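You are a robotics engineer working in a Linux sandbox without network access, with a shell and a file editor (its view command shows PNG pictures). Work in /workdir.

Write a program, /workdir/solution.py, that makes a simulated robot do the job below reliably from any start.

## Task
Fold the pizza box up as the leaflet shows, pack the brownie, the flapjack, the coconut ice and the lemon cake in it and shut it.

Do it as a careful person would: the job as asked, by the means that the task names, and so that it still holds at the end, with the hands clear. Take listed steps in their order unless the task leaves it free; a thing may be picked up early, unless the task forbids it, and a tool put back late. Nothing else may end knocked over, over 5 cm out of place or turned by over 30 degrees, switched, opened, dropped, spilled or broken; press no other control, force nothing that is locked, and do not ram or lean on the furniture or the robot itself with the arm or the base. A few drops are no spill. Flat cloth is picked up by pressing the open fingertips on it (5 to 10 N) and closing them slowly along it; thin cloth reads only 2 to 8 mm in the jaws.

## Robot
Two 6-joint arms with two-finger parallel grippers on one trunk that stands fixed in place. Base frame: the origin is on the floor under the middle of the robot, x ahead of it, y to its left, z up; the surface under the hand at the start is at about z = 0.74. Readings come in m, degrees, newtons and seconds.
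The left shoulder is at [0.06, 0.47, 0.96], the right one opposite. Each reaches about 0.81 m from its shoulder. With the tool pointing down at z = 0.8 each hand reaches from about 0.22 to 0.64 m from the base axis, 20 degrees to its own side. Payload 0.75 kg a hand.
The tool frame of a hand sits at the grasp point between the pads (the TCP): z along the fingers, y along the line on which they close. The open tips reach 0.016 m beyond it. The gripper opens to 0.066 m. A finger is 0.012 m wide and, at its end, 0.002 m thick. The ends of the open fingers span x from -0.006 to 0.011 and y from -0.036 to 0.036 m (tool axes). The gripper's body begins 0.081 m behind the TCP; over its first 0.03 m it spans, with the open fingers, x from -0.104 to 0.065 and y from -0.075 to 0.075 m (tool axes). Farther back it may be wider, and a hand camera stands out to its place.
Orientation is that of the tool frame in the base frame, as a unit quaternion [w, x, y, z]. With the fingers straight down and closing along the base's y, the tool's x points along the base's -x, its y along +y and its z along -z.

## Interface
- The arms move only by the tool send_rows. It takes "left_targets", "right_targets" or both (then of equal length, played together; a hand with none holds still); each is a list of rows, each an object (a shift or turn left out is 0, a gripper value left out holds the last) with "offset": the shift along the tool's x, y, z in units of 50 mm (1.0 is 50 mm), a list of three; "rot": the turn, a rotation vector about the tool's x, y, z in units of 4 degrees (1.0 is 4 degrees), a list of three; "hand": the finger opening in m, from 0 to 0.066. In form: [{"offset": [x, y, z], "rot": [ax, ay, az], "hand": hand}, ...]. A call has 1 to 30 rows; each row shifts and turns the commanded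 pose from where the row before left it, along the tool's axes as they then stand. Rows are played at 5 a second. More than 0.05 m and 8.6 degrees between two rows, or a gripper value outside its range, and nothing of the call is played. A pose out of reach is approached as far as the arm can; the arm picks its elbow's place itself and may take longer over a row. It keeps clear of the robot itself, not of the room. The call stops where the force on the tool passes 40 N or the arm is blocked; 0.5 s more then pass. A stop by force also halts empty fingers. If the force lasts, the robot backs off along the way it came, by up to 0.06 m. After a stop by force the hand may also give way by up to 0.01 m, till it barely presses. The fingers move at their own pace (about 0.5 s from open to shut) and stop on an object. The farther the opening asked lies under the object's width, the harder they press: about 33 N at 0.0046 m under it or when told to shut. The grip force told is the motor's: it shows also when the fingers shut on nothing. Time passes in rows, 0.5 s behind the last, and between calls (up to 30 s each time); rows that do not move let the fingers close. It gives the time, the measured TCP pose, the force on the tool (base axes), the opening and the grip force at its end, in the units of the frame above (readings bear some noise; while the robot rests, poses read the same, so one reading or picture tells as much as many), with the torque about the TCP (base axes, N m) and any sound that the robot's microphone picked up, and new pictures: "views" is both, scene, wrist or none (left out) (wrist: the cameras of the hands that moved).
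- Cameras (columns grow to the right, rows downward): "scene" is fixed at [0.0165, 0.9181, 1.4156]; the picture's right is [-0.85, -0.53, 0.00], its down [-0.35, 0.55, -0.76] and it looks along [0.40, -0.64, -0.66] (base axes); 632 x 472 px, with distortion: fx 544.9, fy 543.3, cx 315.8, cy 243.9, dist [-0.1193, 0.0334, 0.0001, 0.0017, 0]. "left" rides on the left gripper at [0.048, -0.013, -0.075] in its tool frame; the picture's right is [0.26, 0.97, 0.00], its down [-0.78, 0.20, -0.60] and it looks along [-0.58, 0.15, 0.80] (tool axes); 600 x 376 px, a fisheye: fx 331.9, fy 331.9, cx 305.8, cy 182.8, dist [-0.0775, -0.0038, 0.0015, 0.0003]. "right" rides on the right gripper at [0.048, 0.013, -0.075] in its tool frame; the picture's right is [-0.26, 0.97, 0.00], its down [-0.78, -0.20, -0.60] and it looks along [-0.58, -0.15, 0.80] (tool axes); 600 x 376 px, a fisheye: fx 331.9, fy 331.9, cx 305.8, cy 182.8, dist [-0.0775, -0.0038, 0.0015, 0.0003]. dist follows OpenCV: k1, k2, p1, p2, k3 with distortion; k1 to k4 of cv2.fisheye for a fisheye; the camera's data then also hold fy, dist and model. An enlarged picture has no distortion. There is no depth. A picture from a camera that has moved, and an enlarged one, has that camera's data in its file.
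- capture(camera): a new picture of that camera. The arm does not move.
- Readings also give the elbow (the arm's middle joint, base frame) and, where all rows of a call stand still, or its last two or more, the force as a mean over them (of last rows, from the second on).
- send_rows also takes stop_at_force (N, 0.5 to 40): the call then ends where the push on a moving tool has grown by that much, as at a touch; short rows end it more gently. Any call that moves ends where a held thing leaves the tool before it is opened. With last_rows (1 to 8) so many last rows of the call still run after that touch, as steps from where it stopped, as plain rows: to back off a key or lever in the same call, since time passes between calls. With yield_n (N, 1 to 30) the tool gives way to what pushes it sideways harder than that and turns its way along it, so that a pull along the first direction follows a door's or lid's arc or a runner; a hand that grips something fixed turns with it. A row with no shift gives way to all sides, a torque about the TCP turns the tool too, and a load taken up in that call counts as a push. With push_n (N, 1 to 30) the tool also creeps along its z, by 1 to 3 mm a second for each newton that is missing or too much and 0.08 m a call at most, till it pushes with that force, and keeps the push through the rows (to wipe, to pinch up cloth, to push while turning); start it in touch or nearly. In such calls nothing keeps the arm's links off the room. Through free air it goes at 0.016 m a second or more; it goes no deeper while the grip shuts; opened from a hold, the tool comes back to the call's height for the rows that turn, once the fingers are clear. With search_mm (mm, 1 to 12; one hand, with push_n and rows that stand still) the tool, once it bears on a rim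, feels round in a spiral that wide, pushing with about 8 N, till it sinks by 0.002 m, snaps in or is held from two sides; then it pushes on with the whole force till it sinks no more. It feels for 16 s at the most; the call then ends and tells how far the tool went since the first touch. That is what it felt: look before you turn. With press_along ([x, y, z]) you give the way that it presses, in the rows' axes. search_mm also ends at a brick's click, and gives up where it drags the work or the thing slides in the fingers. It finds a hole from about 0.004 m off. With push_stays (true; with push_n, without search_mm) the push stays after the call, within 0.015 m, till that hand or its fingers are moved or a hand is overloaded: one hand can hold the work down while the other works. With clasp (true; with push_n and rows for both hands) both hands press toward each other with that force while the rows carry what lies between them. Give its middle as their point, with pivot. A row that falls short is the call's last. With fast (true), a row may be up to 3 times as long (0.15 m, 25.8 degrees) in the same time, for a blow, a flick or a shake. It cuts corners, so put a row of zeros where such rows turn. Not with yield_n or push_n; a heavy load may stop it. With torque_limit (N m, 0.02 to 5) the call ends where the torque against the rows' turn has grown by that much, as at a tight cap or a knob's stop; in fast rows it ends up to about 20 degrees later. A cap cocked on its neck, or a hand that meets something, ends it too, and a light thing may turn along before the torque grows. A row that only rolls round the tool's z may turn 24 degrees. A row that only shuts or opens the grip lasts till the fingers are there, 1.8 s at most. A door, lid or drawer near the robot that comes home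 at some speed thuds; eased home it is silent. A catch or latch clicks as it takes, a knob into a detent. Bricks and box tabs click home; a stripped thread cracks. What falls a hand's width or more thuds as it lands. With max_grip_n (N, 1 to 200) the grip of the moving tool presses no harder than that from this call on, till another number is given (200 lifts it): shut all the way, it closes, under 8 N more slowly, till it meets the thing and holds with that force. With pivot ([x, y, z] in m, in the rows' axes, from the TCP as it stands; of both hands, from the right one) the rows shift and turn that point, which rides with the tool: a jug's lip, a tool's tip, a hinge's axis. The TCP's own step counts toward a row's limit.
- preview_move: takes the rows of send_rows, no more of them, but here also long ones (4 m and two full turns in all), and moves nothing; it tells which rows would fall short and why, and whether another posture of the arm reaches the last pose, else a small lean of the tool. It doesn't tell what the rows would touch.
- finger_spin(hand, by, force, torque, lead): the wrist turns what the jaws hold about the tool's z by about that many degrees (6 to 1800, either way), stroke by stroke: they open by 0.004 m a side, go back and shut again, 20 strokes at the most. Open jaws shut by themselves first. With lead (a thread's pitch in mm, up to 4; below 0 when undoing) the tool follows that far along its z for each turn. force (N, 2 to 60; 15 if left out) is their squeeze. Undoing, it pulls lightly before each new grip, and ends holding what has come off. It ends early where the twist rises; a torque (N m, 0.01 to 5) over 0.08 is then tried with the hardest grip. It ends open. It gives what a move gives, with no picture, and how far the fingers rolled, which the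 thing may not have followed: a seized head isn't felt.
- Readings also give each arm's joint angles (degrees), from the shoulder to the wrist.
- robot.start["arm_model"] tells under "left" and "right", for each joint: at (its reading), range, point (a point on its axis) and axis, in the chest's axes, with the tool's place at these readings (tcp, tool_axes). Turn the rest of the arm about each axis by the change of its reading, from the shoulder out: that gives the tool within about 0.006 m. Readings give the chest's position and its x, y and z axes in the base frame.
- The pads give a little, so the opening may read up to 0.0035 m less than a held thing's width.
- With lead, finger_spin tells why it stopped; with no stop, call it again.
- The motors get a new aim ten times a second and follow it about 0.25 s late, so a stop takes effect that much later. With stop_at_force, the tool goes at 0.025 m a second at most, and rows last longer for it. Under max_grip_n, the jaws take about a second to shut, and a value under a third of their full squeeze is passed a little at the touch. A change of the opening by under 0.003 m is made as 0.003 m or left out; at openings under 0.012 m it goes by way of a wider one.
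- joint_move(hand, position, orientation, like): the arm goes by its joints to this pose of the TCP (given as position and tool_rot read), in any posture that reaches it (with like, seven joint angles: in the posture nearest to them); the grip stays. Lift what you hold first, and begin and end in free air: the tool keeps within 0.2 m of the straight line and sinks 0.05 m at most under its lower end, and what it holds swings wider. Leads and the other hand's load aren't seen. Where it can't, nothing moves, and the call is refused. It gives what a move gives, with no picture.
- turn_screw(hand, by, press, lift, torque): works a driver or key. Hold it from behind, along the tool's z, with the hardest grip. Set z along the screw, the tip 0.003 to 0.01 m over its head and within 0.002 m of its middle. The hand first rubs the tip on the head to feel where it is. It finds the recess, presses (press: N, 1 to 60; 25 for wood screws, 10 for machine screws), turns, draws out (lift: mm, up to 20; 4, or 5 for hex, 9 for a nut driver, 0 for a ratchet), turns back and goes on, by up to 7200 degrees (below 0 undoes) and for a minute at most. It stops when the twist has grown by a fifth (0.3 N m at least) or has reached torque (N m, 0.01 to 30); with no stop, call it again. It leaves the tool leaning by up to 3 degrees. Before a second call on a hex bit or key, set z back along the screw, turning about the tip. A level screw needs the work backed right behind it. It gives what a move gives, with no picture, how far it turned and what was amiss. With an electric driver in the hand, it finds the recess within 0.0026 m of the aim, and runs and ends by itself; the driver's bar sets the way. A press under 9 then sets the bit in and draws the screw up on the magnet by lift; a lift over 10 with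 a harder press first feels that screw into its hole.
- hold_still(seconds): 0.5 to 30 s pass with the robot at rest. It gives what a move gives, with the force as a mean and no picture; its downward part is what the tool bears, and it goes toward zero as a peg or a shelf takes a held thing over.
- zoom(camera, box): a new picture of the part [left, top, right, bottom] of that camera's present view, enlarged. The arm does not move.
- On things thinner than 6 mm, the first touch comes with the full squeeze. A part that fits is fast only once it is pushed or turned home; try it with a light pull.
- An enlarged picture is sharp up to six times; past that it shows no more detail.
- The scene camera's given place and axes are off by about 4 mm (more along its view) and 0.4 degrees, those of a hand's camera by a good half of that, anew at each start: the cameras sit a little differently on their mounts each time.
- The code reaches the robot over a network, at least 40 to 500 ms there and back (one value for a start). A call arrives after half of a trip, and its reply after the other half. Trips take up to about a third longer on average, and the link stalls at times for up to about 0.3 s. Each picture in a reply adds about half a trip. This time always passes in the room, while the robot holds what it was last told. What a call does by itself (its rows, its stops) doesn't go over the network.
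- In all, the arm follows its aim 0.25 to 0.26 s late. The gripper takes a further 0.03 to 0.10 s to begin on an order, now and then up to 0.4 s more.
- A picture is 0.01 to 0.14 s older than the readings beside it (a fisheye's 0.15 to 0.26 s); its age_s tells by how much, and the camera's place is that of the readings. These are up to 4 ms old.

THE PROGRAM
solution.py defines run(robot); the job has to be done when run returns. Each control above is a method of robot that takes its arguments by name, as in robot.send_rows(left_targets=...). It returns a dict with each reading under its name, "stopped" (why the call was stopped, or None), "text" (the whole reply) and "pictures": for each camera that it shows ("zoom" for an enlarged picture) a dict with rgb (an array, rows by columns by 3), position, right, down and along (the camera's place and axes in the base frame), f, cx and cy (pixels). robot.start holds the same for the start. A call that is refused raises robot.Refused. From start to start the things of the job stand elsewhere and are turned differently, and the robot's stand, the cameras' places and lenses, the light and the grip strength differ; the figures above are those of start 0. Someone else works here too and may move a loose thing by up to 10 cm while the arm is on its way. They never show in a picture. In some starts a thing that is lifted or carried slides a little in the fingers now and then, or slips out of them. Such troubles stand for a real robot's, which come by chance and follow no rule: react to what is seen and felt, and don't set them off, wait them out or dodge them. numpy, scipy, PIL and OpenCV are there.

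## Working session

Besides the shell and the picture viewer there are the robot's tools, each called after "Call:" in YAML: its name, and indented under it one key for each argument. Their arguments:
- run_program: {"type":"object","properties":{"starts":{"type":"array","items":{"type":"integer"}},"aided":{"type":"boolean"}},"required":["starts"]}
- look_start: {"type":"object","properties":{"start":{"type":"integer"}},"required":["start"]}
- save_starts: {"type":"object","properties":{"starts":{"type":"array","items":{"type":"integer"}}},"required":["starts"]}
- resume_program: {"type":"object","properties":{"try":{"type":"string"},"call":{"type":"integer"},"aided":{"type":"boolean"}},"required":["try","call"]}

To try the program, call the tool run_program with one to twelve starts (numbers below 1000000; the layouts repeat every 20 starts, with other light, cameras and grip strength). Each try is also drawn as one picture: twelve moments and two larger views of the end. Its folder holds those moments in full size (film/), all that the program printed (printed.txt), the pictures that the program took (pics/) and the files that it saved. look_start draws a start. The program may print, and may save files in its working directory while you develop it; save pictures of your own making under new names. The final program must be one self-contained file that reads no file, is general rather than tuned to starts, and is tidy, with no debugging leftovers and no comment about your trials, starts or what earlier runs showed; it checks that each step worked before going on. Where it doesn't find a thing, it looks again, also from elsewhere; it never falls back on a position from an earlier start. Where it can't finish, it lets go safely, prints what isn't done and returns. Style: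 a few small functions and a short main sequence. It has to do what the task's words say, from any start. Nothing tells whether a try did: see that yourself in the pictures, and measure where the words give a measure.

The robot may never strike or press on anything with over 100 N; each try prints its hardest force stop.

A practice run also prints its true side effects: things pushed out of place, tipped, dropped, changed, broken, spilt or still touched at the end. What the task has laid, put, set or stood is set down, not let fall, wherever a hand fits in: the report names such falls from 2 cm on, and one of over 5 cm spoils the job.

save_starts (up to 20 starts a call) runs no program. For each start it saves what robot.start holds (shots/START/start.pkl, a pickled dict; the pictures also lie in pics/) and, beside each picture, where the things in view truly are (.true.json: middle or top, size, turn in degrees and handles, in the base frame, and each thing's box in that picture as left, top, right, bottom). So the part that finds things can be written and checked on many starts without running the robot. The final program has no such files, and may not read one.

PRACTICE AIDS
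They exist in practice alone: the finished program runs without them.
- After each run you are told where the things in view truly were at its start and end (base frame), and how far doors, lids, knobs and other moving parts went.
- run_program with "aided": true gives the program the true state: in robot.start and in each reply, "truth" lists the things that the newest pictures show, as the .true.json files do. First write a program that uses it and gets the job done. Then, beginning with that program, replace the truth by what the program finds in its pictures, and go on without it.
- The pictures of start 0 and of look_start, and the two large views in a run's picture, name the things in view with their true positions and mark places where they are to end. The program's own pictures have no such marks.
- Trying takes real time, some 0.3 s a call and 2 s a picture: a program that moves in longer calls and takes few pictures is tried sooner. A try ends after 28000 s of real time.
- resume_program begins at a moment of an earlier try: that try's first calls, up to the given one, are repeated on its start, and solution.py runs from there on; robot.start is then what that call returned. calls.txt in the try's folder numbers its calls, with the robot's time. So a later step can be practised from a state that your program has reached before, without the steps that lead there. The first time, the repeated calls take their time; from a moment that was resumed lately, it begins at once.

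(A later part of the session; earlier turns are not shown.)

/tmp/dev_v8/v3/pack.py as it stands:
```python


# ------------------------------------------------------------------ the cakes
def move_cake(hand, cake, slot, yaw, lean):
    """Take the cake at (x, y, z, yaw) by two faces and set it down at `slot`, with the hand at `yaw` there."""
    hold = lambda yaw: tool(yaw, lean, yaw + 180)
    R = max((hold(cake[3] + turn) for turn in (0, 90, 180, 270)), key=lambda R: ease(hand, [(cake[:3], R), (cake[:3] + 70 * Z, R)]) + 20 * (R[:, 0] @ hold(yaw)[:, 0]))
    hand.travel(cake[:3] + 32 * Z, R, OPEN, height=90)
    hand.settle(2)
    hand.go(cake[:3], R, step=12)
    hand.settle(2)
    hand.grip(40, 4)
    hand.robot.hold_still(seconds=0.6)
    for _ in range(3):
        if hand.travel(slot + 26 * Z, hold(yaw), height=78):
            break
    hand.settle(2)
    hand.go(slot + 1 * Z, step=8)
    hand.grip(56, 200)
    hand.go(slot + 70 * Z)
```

```bash
cd /workdir; cat dev/lid.py dev/main.py dev/pack.py
```

```text
# ------------------------------------------------------------------ the lid
def swung(box, angle, flap=None):
    """The box with its lid swung up and over by `angle`: first the back wall stands up, then the lid comes down."""
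    return box.bent({'back': min(angle, 90), 'lid': max(angle - 90, 0), 'flap': flap or box.folds['flap']})


def astride(box, tip, lean, gap, which, opening, load=FREE):
    """The waypoint that has the finger toward the lid (which = 1) or the front (-1) at `tip`, leaning toward the lid."""
    R = tool(box.place[2], lean, box.place[2] + 90)
    return tip - which * R[:, 1] * gap / 2, R, opening, load


def lift_point(box, angle, depth=26, opening=0, pull=0):
    """The hand on the flap's faces, with the lid lifted to `angle`."""
    flap = box.folds['flap']
    tip = swung(box, angle, min(flap, 126 - angle)).point('flap', 0, 316 + depth)
    return astride(box, tip, max(-36, 90 - flap - angle), 0, 0, opening, push(pull * box.axes() @ vec(0, cos(angle), sin(angle))))


def raise_lid(bench):
    """Lift the lid by its flap, with the box pinned, so that the back wall's crease holds it off the table."""
    box, left = bench.box, bench.left
    ways = lambda: [(bench.right, pin_way(box, -86.5, -50, 53)), (left, [lift_point(box, angle) for angle in (0, 30, 60, 85, 106)])]

    def done():
        bench.inspect(0, 230)
        return box.folds['back'] + box.folds['lid'] > 27

    def step():
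        bench.prepare(lambda: {0: ways()}, 0, 230)
        start = box.folds['back']
        left.travel(*lift_point(box, start, 110, 34)[:3])
        pin(bench.right, pin_way(box, -86.5, -50, 53), 16)
        left.move(lift_point(box, start, 26, 34))
        left.grip(0, 20)
        box.expect('back', 38, 12)
        box.expect('lid', 0, 4)
        for angle in np.linspace(start, 106, 12)[1:]:
            left.move(lift_point(box, angle, pull=3), step=25)
        bench.robot.hold_still(seconds=10)
        left.move(*[lift_point(box, angle) for angle in (95, 80, 65, 52)], step=25)
        left.grip(40, 200)
        left.move(lift_point(box, 52, 90, 40))
        unpin(bench.right)

    bench.persist('the lid is not raised', done, step, 3)


def push_way(box, angles):
    """The left hand's shut fingertips on the lid's outer face, sliding toward its crease as it comes down."""
    return [astride(box, swung(box, angle).point('lid', 0, 143 + np.interp(angle, (130, 155), (146, 75)), 0), 33, 4, -1, 0)
            for angle in angles]


def backstop_way(box):
    """From the lid round to behind the back wall."""
    return [(box.at(0, v, z), tool(box.place[2], 28, box.place[2] + 90), 0, FREE) for v, z in ((40, 105), (135, 85), (135, 32), (95, 32))]


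def tuck_point(box, angle, reach, depth, z=0, newtons=0, lean=25):
    """The right hand with one fingertip on the lid and the other `reach` from its crease, `depth` below its top."""
    slope = 180 - angle + lean
    gap = min(OPEN, depth / sin(slope))
    tip = swung(box, angle).point('lid', 0, 143 + reach - gap * cos(slope), 0) + z * Z
    return astride(box, tip, -lean, gap, 1, gap, push(box.axes() @ vec(0, newtons, 0)))


def push_lid(hand, box):
    """Swing the lid over from behind till its flap hangs just before the front wall."""
    start = np.clip(box.folds['back'] + box.folds['lid'] - 25, 20, 50)
    way = push_way(box, (*np.arange(start, 131, 10), 140, 148, 155, 159))
    hand.travel(way[0][0] + box.axes() @ vec(0, 75, 0), way[0][1], 0)
    hand.move(*way, step=14)
    box.expect('back', 90, 3)
    box.expect('lid', 68, 5)


def tuck(hand, other, box):
    """Take the lid over, bend its flap in behind the front wall with the other hand as a backstop, and press it shut."""
    at = lambda *values: tuck_point(box, *values)
    hand.travel(*at(161, 212, 30, 60, 0, 18)[:3], height=160)
    hand.look().follow(box, 0, 0)
    hand.move(at(161, 212, 30, 45, 0, 18), at(161, 212, 30, 6, 0, 18))
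    hand.settle(1.5)
    hand.move(at(161, 198, 30, 1, 0, 16), step=5, max_grip_n=12)
    other.move(*backstop_way(box)[:-1])
    other.move(backstop_way(box)[-1], step=8)
    for values in ((161, 186, 30, 0, 1), (161, 178, 31, 0, 1.5), (161, 170, 32, 0, 2), (161, 165, 32, 0, 2.5),
                   (164, 165, 32, 0, 2.5), (167, 165, 31, 0, 2.5), (170, 165, 30, 0, 2.5)):
        hand.move(at(*values), step=4)
    for values in ((170, 178, 28), (171, 190, 24), (174, 205, 20), (178, 210, 20), (180, 210, 20), (182, 210, 20)):
        hand.move(at(*values), step=5)
    other.go(other.goal()[0] + box.axes() @ vec(0, 60, 40))
    other.park()
    hand.move(at(180, 210, 20, 10), at(180, 210, 20, 100))


def shut_lid(bench):
    box, viewpoint = bench.box, (-90, 40, 0)
    ways = lambda: [(bench.left, push_way(box, (20, 60, 100, 130, 159)) + backstop_way(box)),
                    (bench.right, [tuck_point(box, *values) for values in
                                   ((161, 212, 30, 60, 0, 18), (161, 198, 30, 0, 0, 16), (161, 165, 32), (180, 210, 20))])]

    def done():
        bench.inspect(*viewpoint)
        return box.folds['back'] + box.folds['lid'] > 175 and box.folds['flap'] > 75

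    def step():
        bench.prepare(lambda: {0: ways()}, *viewpoint)
        try:
            push_lid(bench.left, box)
            tuck(bench.right, bench.left, box)
        finally:
            box.folds.update(back=88, lid=92, flap=88)
            box.doubts = {'back': 3, 'lid': 6, 'flap': 5}
            box.outcomes = [dict(back=back, lid=lid, flap=58) for back, lid in ((88, 88), (88, 68), (60, 47), (48, 40), (38, 10))]

    bench.persist('the lid is not shut', done, step, 4)


# ------------------------------------------------------------------ the job
def fold_ears(bench):
    for name in EARS:
        fold_ear(bench, name, *(163, 20) if 'back' in name else (142, 3))


def fold_front(bench):
    crease(bench, 'inner', 80, 170, 10)
    crease(bench, 'front', 44, 94, 15)


def fold_lid(bench):
    crease(bench, 'far wing', 81, 160)
    crease(bench, 'near wing', 81, 160)
    crease(bench, 'flap', 50, 110)


def pack(bench):
    for name in SLOTS:
        pack_cake(bench, name)


STEPS = (survey, fold_sides, fold_ears, fold_front, lock_front, fold_lid, raise_lid, pack, shut_lid)


def run(robot):
    bench = Bench(robot)
    try:
        for step in STEPS:
            step(bench)
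    except (Trouble, robot.Refused) as trouble:
        print(f'Not done: {trouble}')
    bench.withdraw()
# ------------------------------------------------------------------ the cakes
SLOTS = {'brownie': (33, 32), 'flapjack': (-33, 32), 'coconut ice': (33, -28), 'lemon cake': (-33, -28)}
LOOKOUTS = ((330, -170, 0), (400, -300, 60), (420, -100, -70), (260, -260, 0), (300, -40, -50), (300, -360, 50))


def survey(bench):
    """Calibrate the arms on the flat blank, find the cakes and map the table."""
    bench.right.park()
    bench.box, views = calibrate([bench.left, bench.right])
    for view in views:
        view.develop()
    for i, (x, y, yaw) in enumerate(LOOKOUTS):
        bench.right.travel(vec(x, y, 220), tool(yaw), OPEN)
        views.append(bench.right.look())
        if i >= 2:
            bench.cakes, match = find_cakes([view for view in views if view.hand is bench.right])
            if match > 0.4:
                bench.table = Table(views, bench.box, bench.cakes.values())
                return
    raise Trouble('the cakes are not to be seen clearly')


def cake_grips(hand, cake, lean):
    """The four ways to stand at a cake at (x, y, z, yaw) with the fingers on two of its faces."""
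    return {(hand, lean, i): [(hand, [(vec(*cake[:2], z), tool(yaw, lean, yaw + 180), OPEN, FREE) for z in (80, cake[2])])]
            for i, yaw in enumerate(cake[3] + vec(90, 0, 180, -90))}


def in_box(box, cake):
    return abs((cake[:3] - box.at(0, 0)) @ box.axes())[:2].max() < 62


def spot(bench, hand, name):
    """Look for a cake round where it is thought to be, and note its place; tells whether it is seen."""
    view = hand.look()
    cake, _ = find_cake([view], name, bench.cakes[name], 150, bench.cakes[name][2] - THICK / 2)
    base = 3 if in_box(bench.box, cake) else SLAB * (bench.table.off_slab(cake) < 0)
    cake, match = find_cake([view], name, cake, 15, base)
    if match > 0.35:
        bench.cakes[name] = cake
    return match > 0.35


def seek(bench, name):
    """Search the slab, the box and the table between them for a cake that is not where it was."""
    box, right = bench.box, bench.right
    bench.left.park()
    for x, y, yaw in ((*(bench.cakes[name][:2] - (30, 60)), 60), (box.place[0] - 30, -60, 90), *LOOKOUTS):
        with suppress(Stopped):
            right.travel(vec(x, y, 170), tool(yaw), OPEN)
            if spot(bench, right, name):
                return
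    raise Trouble(f'the {name} is not to be seen')


def take(bench, hand, lean, name):
    """Line the hand up over a cake, checking by eye, and grip it gently; returns the pose in which it was gripped."""
    grips = cake_grips(hand, bench.cakes[name], lean)
    yaw = bench.cakes[name][3] + (90, 0, 180, -90)[bench.choose(grips)[2]]
    hand.travel(bench.cakes[name][:3] + 28 * Z, tool(yaw, lean, yaw + 180), OPEN)
    for _ in range(4):
        hand.settle(2)
        aimed = bench.cakes[name]
        if not spot(bench, hand, name):
            seek(bench, name)
            break
        cake = bench.cakes[name]
        turn = (cake[3] - yaw + 45) % 90 - 45
        p, R, yaw = cake[:3], tool(yaw + turn, lean, yaw + turn + 180), yaw + turn
        hand.go(p + 28 * Z, R)
        if norm(cake[:2] - aimed[:2]) < 6 and abs(turn) < 8:
            hand.go(p, R, step=12)
            hand.grip(36, 4)
            hand.play([(hand.aim, None, FREE)] * 2)
            if 38 < hand.gap < 52:
                return p, R
            break
    raise Stopped(f'the {name} is not in the fingers')


def release(hand, p, R):
    hand.go(p + Z, R, step=8)
    hand.grip(56, 200)
    hand.go(p + 30 * Z, R)


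def pack_cake(bench, name):
    box, view = bench.box, (0, 60)
    slot = lambda: np.r_[box.at(*SLOTS[name], 3 + THICK / 2), box.place[2]]

    def step():
        reach = {(hand, lean): bench.room(cake_grips(hand, bench.cakes[name], lean))
                 for hand in (bench.right, bench.left) for lean in (24, 12, 30)}
        styles = [style for style, room in reach.items() if room >= min(ENOUGH, max(reach.values()))]
        puts = lambda: {key: way for hand, lean in styles for key, way in cake_grips(hand, slot(), lean).items()}
        bench.inspect(*view)
        hand, lean, i = bench.prepare(puts, *view)
        p, R = puts()[hand, lean, i][0][1][1][:2]
        hand.other.park()
        source = take(bench, hand, lean, name)
        try:
            hand.travel(p + 64 * Z, R, height=78)
            hand.settle(2)
        except Stopped:
            hand.travel(source[0] + 20 * Z, source[1], height=78)
            release(hand, *source)
            raise
        if hand.gap > 38:
            release(hand, p, R)
        bench.cakes[name] = slot()
        hand.go(p + 70 * Z, R, OPEN)
        if not spot(bench, hand, name):
            bench.cakes[name] = np.r_[(p + source[0]) / 2, 0]
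            seek(bench, name)

    bench.persist(f'the {name} is not in the box', lambda: in_box(box, bench.cakes[name]), step, 5)
```

```bash
cd /workdir; cat dev/arm.py; cat dev/dbg.py | head -150; cat dev/e1.py
```

```text
"""Fold the pizza box, pack the four cakes and shut it.

Lengths are in mm and angles in degrees. The world frame is the base frame with z = 0 on the table.
The box frame has its origin in the middle of the box's floor, v toward the lid and u across.
"""
import re
from contextlib import suppress
from itertools import cycle

import cv2
import numpy as np
from scipy import ndimage
from scipy.optimize import least_squares
from scipy.spatial.transform import Rotation

X, Y, Z = np.eye(3)
TABLE = 740.0
DOWN = np.diag([-1.0, 1.0, -1.0])
OPEN = 66.0


class Trouble(Exception):
    """A step that cannot be done."""


class Stopped(Trouble):
    """A move that was cut short."""


def rot(axis, degrees=1.0):
    return Rotation.from_rotvec(np.multiply.outer(degrees, axis), degrees=True).as_matrix()


def rotvec(R):
    return Rotation.from_matrix(R).as_rotvec(degrees=True)


def sin(degrees):
    return np.sin(np.radians(degrees))


def cos(degrees):
    return np.cos(np.radians(degrees))


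def atan(y, x):
    return np.degrees(np.arctan2(y, x))


def norm(v):
    return np.linalg.norm(v, axis=-1)


def vec(*values):
    return np.array(values, float)


# ------------------------------------------------------------------ arms
UPPER, FORE, WRIST = np.hypot(60, 300), 300.0, 199.7
TIP = vec(2.5, 0, 16)
FLANGE = np.array([[0, 0, 1], [0, 1, 0], [-1, 0, 0.0]])
LIMITS = np.array([[-175, 175], [-102, 68], [24, 176], [-172, 172], [8, 124], [-172, 172.0]])
NEUTRAL = vec(0, 0, 90, 0, 60, 0)
STIFFNESS = vec(68, 280, 215, 74, 130, 22)
SAG = vec(0, 2.3, 2.0, 5, 4, 0)


def tool(yaw, lean=0, toward=0):
    """Fingers down, turned by `yaw`, with the wrist leaning toward the compass direction `toward`."""
    return rot(vec(-sin(toward), cos(toward), 0), lean) @ rot(Z, yaw) @ DOWN


def shoulder(side):
    return vec(60, 470 * side, 960 - TABLE)


def kinematics(side, q):
    """The point between the fingertips, the tool's axes, and each joint's axis and place."""
    p, R, joints = shoulder(side), np.eye(3), []
    links = (0 * X, vec(60, 0, 300), 0 * X, FORE * X, 0 * X, WRIST * X + FLANGE @ TIP)
    for axis, angle, link in zip((-side * Z, Y, Y, -side * X, Y, -side * X), q - vec(0, 0, 90, 0, 0, 0), links):
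        joints.append((R @ axis, p))
        R = R @ rot(axis, angle)
        p = p + R @ link
    return p, R @ FLANGE, np.array(joints)


def posture(side, p, R, near=NEUTRAL):
    """The joint angles that put the fingertips at p with axes R, with the wrist's rolls nearest to `near`."""
    w = p - R @ (TIP + WRIST * Z) - shoulder(side)
    d = np.clip(norm(w), 10, UPPER + FORE - 1e-3)
    heading, rise = atan(w[..., 1], w[..., 0]), atan(w[..., 2], norm(w[..., :2]))
    a = np.degrees(np.arccos((UPPER ** 2 + d ** 2 - FORE ** 2) / (2 * UPPER * d)))
    b = np.degrees(np.arccos((FORE ** 2 + d ** 2 - UPPER ** 2) / (2 * FORE * d)))
    M = (rot(Y, rise - b) @ rot(Z, -heading) @ R @ FLANGE.T).T
    q = np.stack([-side * heading, 90 - rise - a - atan(60, 300), a + b + atan(60, 300), -side * atan(M[0, 1], -M[0, 2]),
                  atan(np.hypot(M[0, 1], M[0, 2]), M[0, 0]), -side * atan(M[1, 0], M[2, 0])], -1)
    return near + (q - near + 180) % 360 - 180


def slack(q):
    """Degrees left to the nearest joint limit or to a straight wrist."""
    return np.minimum(q - LIMITS[:, 0], LIMITS[:, 1] - q).min(-1)


def hull(gap):
    """The outermost points of a hand, from its fingertips' middle in tool axes."""
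    half = [(x * (6 + 0.34 * z), gap / 2 + 2 + 0.38 * z, -z) for z in (25, 48, 66) for x in (1, -1)]
    half += [(16, 75, -88), (-20, 75, -88), (16, 75, -114), (-20, 75, -114),
             (63, 28, -86), (63, 28, -110), (-110, 22, -105), (-114, 22, -150), (0, 35, -216)]
    return np.array(half + [(x, -y, z) for x, y, z in half])


def push(force, lever=0 * X):
    """The load of a force (N) that the hand is to exert at `lever` from the fingertips' middle."""
    return np.r_[force, np.cross(lever, force) / 1000]


FREE = push(0 * X)


class Hand:
    """One arm, commanded in true poses: joint offsets, sag, friction and softness are allowed for.

    A waypoint is (fingertips' middle, tool axes, opening, load), with the load as `push` gives it."""

    def __init__(self, robot, name):
        self.robot, self.name, self.side = robot, name, 1 if name == 'left' else -1
        self.offsets, self.mount_error, self.gains = np.zeros(6), np.zeros(6), np.ones(3)
        self.opening, self.parked, self.height, self.other = OPEN, False, 110, None
        self.read(robot.start)
        picture, (p, R, _) = robot.start['pictures'][name], kinematics(self.side, self.q)
        axes = np.transpose([picture['right'], picture['down'], picture['along']])
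        self.mount = (R.T @ (1000 * np.array(picture['position']) - TABLE * Z - p),
                      R.T @ Rotation.from_matrix(axes).as_matrix())
        self.sync()

    def read(self, reply):
        get = lambda key: np.array(reply[f'{self.name}_{key}'])
        R = Rotation.from_quat(get('tool_rot'), scalar_first=True).as_matrix()
        self.q = posture(self.side, 1000 * get('position') - TABLE * Z + R @ TIP, R, np.delete(get('joint angles'), 2))
        self.reply, self.force, self.moment = reply, get('ft_force'), get('moment')
        self.gap, self.squeeze = 1000 * get('opening'), get('gripper_force')

    def sync(self):
        """Command the pose that the arm is in, so that the rows have a known pose to count from."""
        self.aim, self.target, self.load, self.lead, self.trim = self.q, self.q, FREE, np.zeros(6), np.zeros(6)
        self.sent = self.q + self.give(self.q, FREE)[0]
        p, R, _ = kinematics(self.side, self.sent)
        with suppress(self.robot.Refused):
            self.read(self.robot.joint_move(
                hand=self.name, position=list((p - R @ TIP + TABLE * Z) / 1000), like=list(np.insert(self.sent, 2, 0)),
                orientation=list(Rotation.from_matrix(R).as_quat(scalar_first=True))))

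    def give(self, q, load):
        """How far each joint must be commanded past q to bear the arm and the load, and the play of its friction."""
        p, R, joints = kinematics(self.side, q)
        tip, mass = (np.cross(joints[:, 0], point - joints[:, 1]) / 1000 for point in (p, p - 116 * R[:, 2]))
        bend = np.degrees(np.c_[tip, joints[:, 0]] @ load / STIFFNESS)
        return SAG * mass[:, 2] + bend, vec(0.23, 1.58 * abs(mass[1, 2]), 0.45, 0.17, 0.13, 0.3)

    def pose(self):
        return kinematics(self.side, self.q + self.offsets)[:2]

    def goal(self):
        return kinematics(self.side, self.aim + self.offsets)[:2]

    def camera(self, q, offsets, mount_error):
        p, R, _ = kinematics(self.side, q + offsets)
        return p + R @ (self.mount[0] + mount_error[:3]), R @ rot(mount_error[3:]) @ self.mount[1]

    def rows(self, q, opening, load):
        """One row to the joint angles q, or two where one would be too long."""
        give, play = self.give(q, load)
        self.lead = np.clip(self.lead + 7 * (q + self.trim - self.target), -play, play)
        self.target = q + self.trim
        p0, R0, _ = kinematics(self.side, self.sent)
        self.aim, self.load, self.sent = q, load, q + give + self.trim + self.lead
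        p1, R1, _ = kinematics(self.side, self.sent)
        shift, turn = R0.T @ (p1 - R1 @ TIP - p0 + R0 @ TIP), rotvec(R0.T @ R1)
        n = int(max(norm(shift) / 49, norm(turn) / 8.5)) + 1
        grip = {} if opening is None else {'hand': float(np.clip(opening, 0, OPEN)) / 1000}
        self.opening = self.opening if opening is None else opening
        return [{'offset': list(shift @ rot(turn, i / n) / 50 / n), 'rot': list(turn / 4 / n), **grip} for i in range(n)]

    def steps(self, waypoints, step):
        """Joint angles, opening and load for each row along straight lines through the waypoints."""
        q, p0, R0, g0, f0 = self.aim + self.offsets, *self.goal(), self.opening, self.load
        for p, R, g, f in waypoints:
            r, t = rotvec(R @ R0.T), 0
            dt = full = 1 / np.ceil(max(norm(p - p0) / step, norm(r) / 7.6, norm(f - f0) / 3.5, 0.1))
            while t < 1 - 1e-6:
                s = min(1, t + dt)
                then = posture(self.side, p0 + s * (p - p0), rot(r, s) @ R0, q)
                if slack(then - self.offsets) < min(0, slack(q - self.offsets) - 0.5):
                    raise Stopped(f'the {self.name} arm cannot reach far enough')
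                if abs(then - q).max() > 16:
                    dt /= 2
                    continue
                q, t, dt = then, s, min(full, 2 * dt)
                yield q - self.offsets, None if g is None else g0 + s * (g - g0), f0 + s * (f - f0)
            p0, R0, g0, f0 = p, R, g0 if g is None else g, f

    def play(self, steps, **options):
        """Play the steps, going on after a slip in the fingers; tells whether there was none."""
        steps, self.parked = list(steps), False
        rows = [(i, row) for i, step in enumerate(steps) for row in self.rows(*step)]
        for first in range(0, len(rows), 30):
            owners, targets = zip(*rows[first:first + 30])
            reply = self.robot.send_rows(**{self.name + '_targets': list(targets)}, **options)
            self.read(reply)
            if reply['stopped'] or 'out of reach' in reply['text']:
                self.sync()
                if f'{self.other.name} hand' in (reply['stopped'] or ''):
                    self.other.read(reply)
                    self.other.sync()
                slip = re.search(r'(?:row (\d+).*)?held thing left', reply['stopped'] or '')
                if not slip:
                    raise Stopped(f'the {self.name} arm was held up')
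                self.play(steps[owners[int(slip[1] or 0) - 1]:], **options)
                return False
        if norm(self.load[:3]) > 12 and norm(self.force) < 4:
            self.sync()
            raise Stopped(f'the {self.name} hand presses on nothing')
        return True

    def move(self, *waypoints, step=35, **options):
        return self.play(self.steps(waypoints, step), **options)

    def go(self, p, R=None, opening=None, load=FREE, **options):
        return self.move((p, self.goal()[1] if R is None else R, opening, load), **options)

    def grip(self, opening, newtons):
        return self.play([(self.aim, opening, self.load)], max_grip_n=newtons)

    def travel(self, p, R, opening=None, height=None):
        """Go up, swing across above the work by the joints, and go down to p."""
        (here, attitude), height = self.goal(), height or self.height
        steps = list(self.steps([(vec(*here[:2], height), attitude, None, FREE)], 40)) if here[2] < height - 5 else []
        start = (steps[-1][0] if steps else self.aim) + self.offsets
        end = posture(self.side, vec(*p[:2], max(height, p[2])), R)
        if slack(end - self.offsets) < 0:
            raise Stopped(f'the {self.name} arm cannot reach far enough')
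        way = [kinematics(self.side, q) for q in np.linspace(start, end, 11)]
        pace = max(max(norm(a[0] - b[0]) / 42, norm(rotvec(a[1].T @ b[1])) / 7.8) for a, b in zip(way, way[1:]))
        for q in np.linspace(start, end, int(max(10 * pace, abs(end - start).max() / 16)) + 2)[1:]:
            point, axes, _ = kinematics(self.side, q)
            steps.append((posture(self.side, vec(*point[:2], max(height, point[2])), axes, q) - self.offsets, opening, FREE))
        self.trim = np.zeros(6)
        self.play(steps)
        if norm(self.pose()[0] - self.goal()[0]) > 12:
            self.sync()
            self.play(steps[-1:])
        if p[2] < height:
            self.go(p, R)

    def park(self):
        if not self.parked:
            self.travel(vec(280, 410 * self.side, 240 + 30 * self.side), tool(0), OPEN, max(140, self.height, self.goal()[0][2]))
            self.parked = True

    def retreat(self):
        """Ease the grip, and draw back and up out of whatever the hand was doing."""
        p, R = self.pose()
        if p[2] < 110:
            with suppress(Stopped):
                self.go(p, R)
                self.grip(min(OPEN, self.gap + 28), 200)
            with suppress(Stopped):
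                self.move(*[(p - 15 * R[:, 2] + z * Z, R, None, FREE) for z in (0, 115 - p[2])])

    def settle(self, tolerance=2):
        """Correct what is left between the hand and its goal."""
        for _ in range(3):
            (p, _), (goal, R) = self.pose(), self.goal()
            if norm(goal - p) < tolerance:
                return
            self.trim = self.trim + posture(self.side, goal + 0.7 * (goal - p), R, self.aim) - self.offsets - self.aim
            self.play([(self.aim, None, self.load)])

    def look(self):
        self.play([(self.aim, None, self.load)])
        return View(self.robot.capture(camera=self.name)['pictures'][self.name], self)



import pickle, time, os, glob, traceback
np.set_printoptions(suppress=True, linewidth=200, precision=1)
LOG = open('log.txt', 'w')
START = int(re.findall(r'start(\d+)', os.getcwd())[0])
TRUE = {'left side': 'near side', 'right side': 'far side', 'left front ear': 'near front ear', 'right front ear': 'far front ear', 'left back ear': 'near back ear',
        'right back ear': 'far back ear', 'front wall': 'front', 'wall top': 'top', 'inner wall': 'inner', 'back wall': 'back', 'lid': 'lid', 'left lid wing': 'near wing',
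        'right lid wing': 'far wing', 'lid flap': 'flap'}
SHORT = {'near side': 'NS', 'far side': 'FS', 'near front ear': 'nf', 'far front ear': 'ff', 'near back ear': 'nb', 'far back ear': 'fb', 'front': 'F', 'top': 'T', 'inner': 'I',
         'back': 'B', 'lid': 'lid', 'near wing': 'nw', 'far wing': 'fw', 'flap': 'fl', 'floor': ''}
KNOWN, SHOWN, LAST, CALLS, VERBOSE, CLOCK = {}, {}, {}, [0], [True], [0]
def log(*a): print(*a, file=LOG, flush=True)
def truth(reply):
    T = {t['name'].replace('pizza box ', ''): t for t in reply.get('truth', [])}
    for k in ('brownie', 'flapjack', 'coconut ice', 'lemon cake', 'square cake slab'):
        if k in T and k in LAST and norm(np.subtract(T[k]['centre'], LAST[k]['centre'])) > 0.012 and T[k]['centre'][2] < 0.765: log('  MOVED', k, LAST[k]['centre'], T[k]['centre'], T[k]['yaw'], T[k]['tilt'])
    LAST.update(T)
    KNOWN.update({TRUE[k]: t['now'] for k, t in T.items() if k in TRUE and 'now' in t})
    return T
def true_box():
    b = LAST.get('pizza box')
    return b and Box([b['centre'][0] * 1000, b['centre'][1] * 1000, b['yaw']], {**dict.fromkeys(NAMES, 0.0), **KNOWN})
def angles(reply):
    T = truth(reply); s = ''
    for k, v in KNOWN.items():
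        if abs(v - SHOWN.get(k, 0)) > 1.5: s += f' {SHORT[k]}={v:.0f}'; SHOWN[k] = v
    if 'pizza box' in T:
        b = T['pizza box']; t = f' [{b["centre"][0]*1000:.0f},{b["centre"][1]*1000:.0f},{b["yaw"]:.0f}' + (f' tilt{b["tilt"]}]' if b['tilt'] else ']')
        if t != SHOWN.get('box'): s += t; SHOWN['box'] = t
    return s
def ints(v): return ','.join(f'{round(x)}' for x in v)
def trace(h):
    (p, R), (g, G) = h.pose(), h.goal(); r = h.reply
    words = [l[:100] for l in r['text'].split('\n') if any(w in l for w in ('sound', 'heard', 'click', 'thud', 'clear of'))]
    log(f'{h.name[0]}#{CALLS[0]} @{ints(g)} e{ints(p - g)} F{ints(h.force)} M{ints(100 * np.array(r[h.name + "_moment"])[:2])} a{ints(10 * rotvec(R @ G.T)[:2])} g{h.gap:.1f}/{h.squeeze:.0f}{angles(r)}', *words)
class Counted:
    def __init__(s, robot): s.robot, s.start, s.Refused = robot, robot.start, robot.Refused
    def __getattr__(s, k):
        f = getattr(s.robot, k)
        def call(**o):
            CALLS[0] += 1
            try: r = f(**o)
            except s.Refused as e: log('  REFUSED', k, str(e)[:200]); raise
            truth(r); CLOCK[0] = r.get('t', CLOCK[0])
            if r.get('stopped'): log('  STOP', CALLS[0], r['stopped'][:90])
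            if 'out of reach' in r.get('text', ''): log('  REACH', CALLS[0], [l[60:260] for l in r['text'].split('\n') if 'reach' in l])
            if 'heard' in r.get('text', ''): log('  HEARD', CALLS[0], [l[:80] for l in r['text'].split('\n') if 'heard' in l])
            return r
        return call
def wrap(owner, name):
    """Decorator: f(original, *args) replaces owner.name."""
    def deco(f):
        if owner is None: old = globals()[name]; globals()[name] = lambda *a, **k: f(old, *a, **k)
        else: old = getattr(owner, name); setattr(owner, name, lambda *a, **k: f(old, *a, **k))
    return deco
@wrap(Hand, 'play')
def _(old, self, steps, **o):
    try: return old(self, steps, **o)
    except Stopped as e: log('  STOPPED', e); raise
    finally:
        trace(self); DATA.append((self.name, self.sent, self.q, self.force, self.moment, self.gap, self.load))
        if len(DATA) % 20 == 0: pickle.dump(DATA, open('data.pkl', 'wb'))
@wrap(Hand, 'look')
def _(old, self):
    v = old(self); v.call = CALLS[0]
    pickle.dump(dict(picture=v.picture, name=self.name, q=v.q, mount=self.mount, offsets=self.offsets, mount_error=self.mount_error, gains=self.gains, t=self.reply['t'], gap=self.gap,
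                     truth=dict(LAST), known=dict(KNOWN), box=BENCH and BENCH[0].box and vars(BENCH[0].box)), open(f'view{CALLS[0]:04d}.pkl', 'wb'))
    return v
@wrap(View, 'follow')
def _(old, self, box, *a):
    ok, t = old(self, box, *a), true_box()
    folds = ' '.join(f'{SHORT[k]}={t.folds[k]:.0f}' + (f'({box.folds[k] - t.folds[k]:+.0f})' if abs(box.folds[k] - t.folds[k]) > 3.5 else '') for k in NAMES if abs(t.folds[k]) > 1 or abs(box.folds[k]) > 1) if t else \
        ' '.join(f'{SHORT[k]}={box.folds[k]:.0f}' for k in box.doubts)
    log('  seen' if ok else '  UNSEEN', self.call, f'[{ints((t or box).place)}] e{ints(box.place - (t or box).place)}', 'n' + ints(self.agreement(box)), folds)
    return ok
@wrap(Straddle, 'leave')
def _(old, self): log('  reached', round(self.reached), 'from', round(self.rest)); old(self)
@wrap(Straddle, 'share')
def _(old, self):
    s = old(self)
    if s != SHOWN.get('share'): log('  share', round(s, 1)); SHOWN['share'] = s
    return s
@wrap(Straddle, 'pull')
def _(old, self, d): log('  carry pull'); old(self, d)
@wrap(Bench, 'carry')
def _(old, self, way, place): log('  carry', ints(place)); old(self, way, place)
@wrap(Bench, 'prepare')
def _(old, self, options, *a):
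    key = old(self, options, *a); here = self.box.place[None]
    log('  room', round(self.rooms(options(), here).max()), round(self.box_room(here)[0]), str([getattr(k, 'name', k) for k in key]).replace(' ', '') if key else ''); return key
@wrap(None, 'crease')
def _(old, bench, name, *a): log('--', name); old(bench, name, *a)
@wrap(None, 'adjust')
def _(old, hands, box, sightings):
    m = old(hands, box, sightings); ADJ[:] = [s[-1] for s in sightings], m; return m
@wrap(None, 'calibrate')
def _(old, hands):
    try: box, views = old(hands)
    finally: log('  cal', ints(ADJ[0]), ints(ADJ[1]), hands[0].offsets, hands[1].offsets)
    if true_box(): log('  cal place', box.place - true_box().place)
    return box, views
@wrap(None, 'spot')
def _(old, bench, hand, name):
    ok, t, c = old(bench, hand, name), LAST.get(name), bench.cakes[name]
    log('  cake', name[:4], 'seen' if ok else 'UNSEEN', CALLS[0], ints(c), 'e' + ints([*(c[:2] - 1000 * np.array(t['centre'][:2])), (c[3] - t['yaw'] + 45) % 90 - 45]) if t else ''); return ok
@wrap(None, 'find_cakes')
def _(old, views):
    cakes, m = old(views); log('  cakes', round(m, 2), *[ints(c[:2] - 1000 * np.array(LAST[n]['centre'][:2])) for n, c in cakes.items() if n in LAST]); return cakes, m
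@wrap(None, 'fold_ear')
def _(old, bench, name, *a): log('--', name); old(bench, name, *a)
@wrap(None, 'tuck')
def _(old, *a):
    if START in FAIL_TUCK and not SHOWN.get('failed'): SHOWN['failed'] = 1; log('  STOP injected at 0 N'); raise Stopped('injected')
    old(*a)
ADJ, BENCH, DATA = [], [], []
def snap(robot, cam='scene'): robot.capture(camera=cam)
def save(name, bench):
    """Checkpoint for resume_program."""
    state = dict(hands=[{k: v for k, v in vars(h).items() if k not in ('robot', 'reply', 'other')} for h in (bench.left, bench.right)], known=KNOWN, last=LAST, calls=CALLS[0],
                 box=vars(bench.box), table=vars(bench.table), cakes=bench.cakes)
    pickle.dump(state, open(f'ck_{name}.pkl', 'wb')); log('CKPT', name, CALLS[0], f't{CLOCK[0]:.0f}')
def made(cls, d):
    o = cls.__new__(cls); vars(o).update(d); return o
def load(robot, file):
    s = pickle.load(open(file, 'rb'))
    left, right = (made(Hand, {**d, 'robot': robot, 'reply': robot.start}) for d in s['hands'])
    left.other, right.other = right, left
    KNOWN.update(s['known']); LAST.update(s['last']); CALLS[0] = s['calls']
    return made(Bench, dict(robot=robot, left=left, right=right, box=made(Box, s['box']), table=made(Table, s['table']), cakes=s['cakes']))
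def run(robot):
    robot, names = Counted(robot), [f.__name__ for f in STEPS]
    truth(robot.start)
    if robot.start['t'] > 0:
        tag = open('/workdir/dev/resume.txt').read().split()
        bench, names = load(robot, glob.glob(f'/workdir/runs/{tag[0]}_start{START}/ck_{tag[1]}.pkl')[0]), tag[2:] or names[names.index(tag[1]) + 1:]
    else:
        bench, names = Bench(robot), names[:names.index(UPTO) + 1]
    BENCH.append(bench)
    while names:
        name = names.pop(0)
        try:
            log('---', name)
            globals()[name](bench)
            save(name, bench)
        except Exception as e:
            log('TROUBLE', repr(e), '' if isinstance(e, Trouble) else traceback.format_exc())
            bench.withdraw()
            names = ['fold_lid'] * ('fold_lid' in names and name != 'survey')
    bench.withdraw()
UPTO = 'shut_lid'; FAIL_TUCK = (2, 8, 19)
```

```bash
cd /workdir; cat tmp/ov.py tmp/t2.py tmp/lib.py; grep -h -E "seen|UNSEEN" runs/068_start17/log.txt | tail -12; grep -h -E "seen|UNSEEN" runs/068_start5/log.txt | tail -8
```

```text
exec(open('/workdir/tmp/lib.py').read())
def overlay(v,t,est=None):
    im=np.clip(v.rgb,0,255)[...,::-1].astype('u1').copy()
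    for b,c in ((t,(0,255,0)),(est,(0,0,255))):
        if b is None: continue
        for x,y in v.project(b.outline(v.eye)[1]): cv2.circle(im,(int(round(x)),int(round(y))),1,c,-1)
    return im
if __name__=='__main__':
    ims=[]
    for a in sys.argv[2:]:
        n,c=a.split(':'); v,t,d=loadview(f'/workdir/runs/{sys.argv[1]}_start{n}/view{int(c):04d}.pkl')
        im=overlay(v,None,made(Box,d['box'])); cv2.putText(im,a,(5,370),0,.7,(0,255,0),2); ims.append(im)
    sheet(ims,3)
exec(open('/workdir/tmp/lib.py').read())
import time
for a in sys.argv[2:]:
    n,c=a.split(':'); v,t,d=loadview(f'/workdir/runs/{sys.argv[1]}_start{n}/view{int(c):04d}.pkl')
    b=made(Box,d['box']); t0=time.time(); ok=v.follow(b)
    print(a,ok,v.agreement(b),v.agreement(t),ints(b.place-t.place),' '.join(f'{SH[k]}={t.folds[k]:.0f}({b.folds[k]-t.folds[k]:+.0f})' for k in b.doubts),round(time.time()-t0,2))
import sys,glob,pickle,os,json
for f in ('arm','see','cake','cal','room','ops','lid','pack','main'): exec(open(f'/workdir/dev/{f}.py').read())
sys.path.insert(0,'/workdir/tmp'); from viz import sheet
np.set_printoptions(suppress=True, linewidth=200, precision=1)
def made(cls, d):
    o = cls.__new__(cls); vars(o).update(d); return o
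def loadview(f,hands=None):
    d=pickle.load(open(f,'rb')); h=made(Hand,{'gains':np.ones(3),**d,'side':1 if d['name']=='left' else -1})
    if hands: h=hands[h.side<0]; h.q=d['q']
    v=View(d['picture'],h); b=d['truth'].get('pizza box')
    t=Box([b['centre'][0]*1000,b['centre'][1]*1000,b['yaw']],{**dict.fromkeys(NAMES,0.0),**d['known']}) if b else None
    return v,t,d
def loadbench(f):
    s=pickle.load(open(f,'rb')); L,R=(made(Hand,{'gains':np.ones(3),**d}) for d in s['hands'])
    L.other,R.other=R,L
    return made(Bench,dict(left=L,right=R,box=made(Box,{'outcomes':[],**s['box']}),table=made(Table,s['table']),cakes=s['cakes']))
def ints(v): return ','.join(f'{round(x)}' for x in v)
SH={'near side': 'NS', 'far side': 'FS', 'near front ear': 'nf', 'far front ear': 'ff', 'near back ear': 'nb', 'far back ear': 'fb', 'front': 'F', 'top': 'T', 'inner': 'I','back': 'B', 'lid': 'lid', 'near wing': 'nw', 'far wing': 'fw', 'flap': 'fl', 'floor': ''}

def survey_of(run,n):
    d=f'/workdir/runs/{run}_start{n}'; b=loadbench(d+'/ck_survey.pkl'); calls=pickle.load(open(d+'/ck_survey.pkl','rb'))['calls']
    V=[loadview(f,(b.left,b.right))[0] for f in sorted(glob.glob(d+'/view*')) if int(f[-8:-4])<=calls]
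    if run=='059':
        for v in V[:16]: v.develop(); v.balance()
        for v in V: v.develop()
    return b,V
def cloud(gap):
    B=lambda x0,x1,y0,y1,z0,z1: np.stack(np.meshgrid(*[np.linspace(a,b,int(abs(b-a)/8)+2) for a,b in ((x0,x1),(y0,y1),(z0,z1))]),-1).reshape(-1,3)
    P=[B(-22,18,-75,75,-114,-88),B(40,64,-28,28,-110,-86),B(-115,-30,-24,24,-154,-105),B(-35,35,-35,35,-260,-114)]
    for z in np.arange(0,88,8): 
        w=min(28,6+.344*z); P+=[B(-w,w,s*gap/2,s*(gap/2+2+min(26,.445*z)),-z,-z) for s in (1,-1)]
    return np.concatenate(P)
def apart(a,b):
    from scipy.spatial import cKDTree
    return cKDTree(a[0]+cloud(a[2] or 0)@a[1].T).query(b[0]+cloud(b[2] or 0)@b[1].T)[0].min()
  seen 976 [290,37,-8] e3,-1,0 n149,28 F=90 T=77 I=102 B=38 lid=-1 fl=53(+6) NS=88 nw=88 nf=90 nb=96(-11) FS=89 fw=84 ff=90 fb=97(-5)
  cake lemo seen 983 424,-154,19,52 e4,-4,0
  cake lemo seen 997 253,16,14,81 e4,2,-1
  seen 1002 [290,37,-8] e1,-1,0 n297,0 F=90 T=77 I=102 B=38 lid=-1 fl=53(+6) NS=88 nw=88 nf=90 nb=96(-11) FS=89 fw=84 ff=90 fb=97(-5)
  seen 1009 [290,38,-8] e10,-2,0 n76,12 F=90 T=77 I=102 B=91 lid=70 fl=52(+7) NS=89 nw=88 nf=90 nb=96(-11) FS=89 fw=88 ff=90 fb=97(-5)
  seen 1034 [290,36,-8] e2,-1,-1 n262,2 F=90 T=74 I=105(-4) B=88 lid=94(-4) fl=85(-23) NS=90 nw=88 nf=90 nb=90(-4) FS=90 fw=88(-4) ff=90 fb=90
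  UNSEEN 1041 [290,36,-8] e2,-1,-1 n11,63 F=90 T=74 I=105(-4) B=88 lid=94(-26) fl=85(-23) NS=90 nw=88 nf=90 nb=90(-4) FS=90 fw=88(-4) ff=90 fb=90
  seen 1068 [291,35,-9] e1,-1,0 n292,2 F=90 T=74(+4) I=106(-5) B=88 lid=94(-4) fl=84(-23) NS=90 nw=88 nf=90 nb=90(-4) FS=90 fw=88(-4) ff=90 fb=90
  UNSEEN 1075 [291,35,-9] e1,-1,0 n8,63 F=90 T=74(+4) I=106(-5) B=88 lid=94(-26) fl=84(-23) NS=90 nw=88 nf=90 nb=90(-4) FS=90 fw=88(-4) ff=90 fb=90
  seen 1103 [291,34,-9] e1,0,0 n287,4 F=90 T=74(+4) I=106(-5) B=88 lid=94(-4) fl=84(-22) NS=90 nw=88 nf=90 nb=90(-4) FS=90 fw=88(-4) ff=90 fb=90
  UNSEEN 1110 [291,34,-9] e1,0,0 n9,63 F=90 T=74(+4) I=106(-5) B=88 lid=94(-26) fl=84(-22) NS=90 nw=88 nf=90 nb=90(-4) FS=90 fw=88(-4) ff=90 fb=90
  seen 1137 [291,34,-9] e1,0,0 n289,2 F=90 T=74(+4) I=106(-5) B=88 lid=94(-4) fl=84(-23) NS=90 nw=88 nf=90 nb=90(-4) FS=90 fw=88(-4) ff=90 fb=90
  seen 654 [381,148,0] e7,-5,0 n213,2 F=90 T=78 I=101 NS=89 nf=90 nb=97(-11) FS=89 ff=90 fb=97(-5)
  UNSEEN 657 [381,148,0] e7,-5,0 n139,59 F=90 T=78 I=101 NS=89 nf=90 nb=97(-11) FS=89 ff=90 fb=97(-5)
  UNSEEN 660 [381,148,0] e7,-5,0 n142,30 F=90 T=78 I=101 NS=89 nf=90 nb=97(-11) FS=89 ff=90 fb=97(-5)
  UNSEEN 663 [381,148,0] e7,-5,0 n214,47 F=90 T=78 I=101 NS=89 nf=90 nb=97(-11) FS=89 ff=90 fb=97(-5)
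  seen 666 [381,148,0] e7,-5,0 n170,0 F=90 T=78 I=101 NS=89 nf=90 nb=97(-11) FS=89 ff=90 fb=97(-5)
  UNSEEN 669 [381,148,0] e7,-5,0 n135,40 F=90 T=78 I=101 NS=89 nf=90 nb=97(-11) FS=89 ff=90 fb=97(-5)
  seen 672 [381,148,0] e7,-4,0 n168,2 F=90 T=78 I=101 NS=89 nf=90 nb=97(-11) FS=89 ff=90 fb=97(-5)
TROUBLE Trouble('the box is not to be seen clearly') 
```

```bash
cd /workdir/tmp; python3 ov.py 068 17:1034 17:1041 5:657 5:660 5:663 5:669
```

```text
(no output)
```

View /workdir/tmp/a.png

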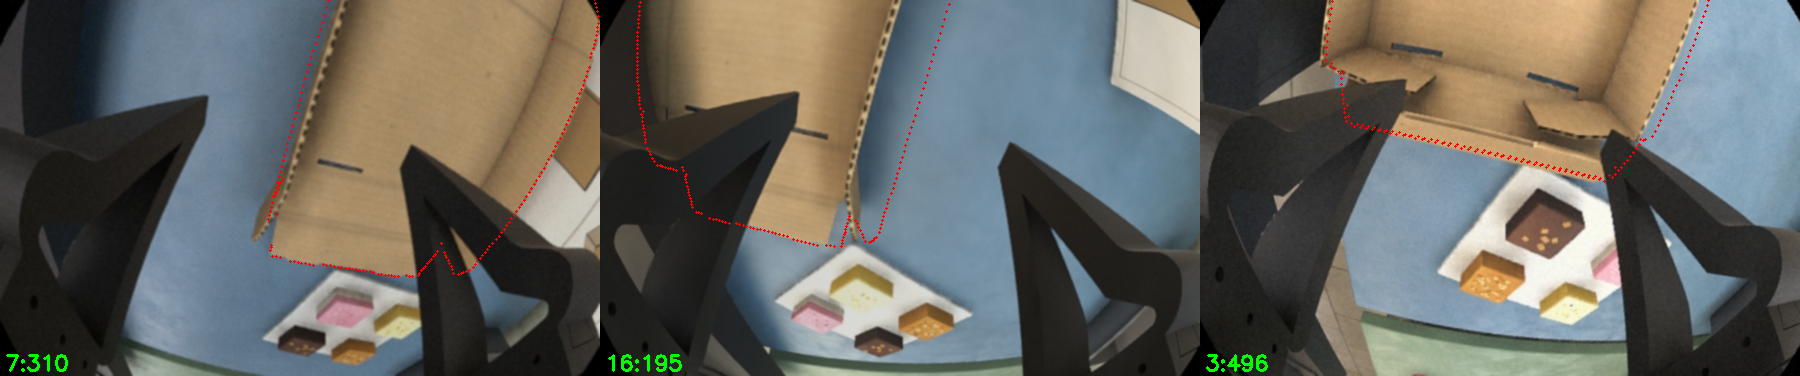

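```bash
cd /workdir/tmp; grep -n -A8 "def sheet" viz.py; ls -lt --time-style=full-iso *.png | head -3
```

```text
29:def sheet(ims,cols=3,fn='tmp/a.png',size=None):
30-    h=max(i.shape[0] for i in ims);w=max(i.shape[1] for i in ims)
31-    if size: w,h=size;ims=[cv2.resize(i,None,fx=min(w/i.shape[1],h/i.shape[0]),fy=min(w/i.shape[1],h/i.shape[0]),interpolation=cv2.INTER_AREA) for i in ims]
32-    rows=(len(ims)+cols-1)//cols;S=np.zeros((rows*h,cols*w,3),'u1')
33-    for k,i in enumerate(ims): i=i[:h,:w];S[k//cols*h:k//cols*h+i.shape[0],k%cols*w:k%cols*w+i.shape[1]]=i
34-    cv2.imwrite(fn,S)
-rw-r--r-- 1 agent agent  815179 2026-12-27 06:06:20.924400917 +0000 a.png
-rw-r--r-- 1 agent agent 1437566 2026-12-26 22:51:55.783448257 +0000 mosaic.png
-rw-r--r-- 1 agent agent 2069871 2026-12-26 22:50:56.723446099 +0000 m12.png
```

```bash
cd /workdir; sed -i "s#fn='tmp/a.png'#fn='/workdir/tmp/a.png'#" tmp/viz.py; python3 tmp/ov.py 068 17:1034 17:1041 5:657 5:660 5:663 5:669
```

```text
(no output)
```

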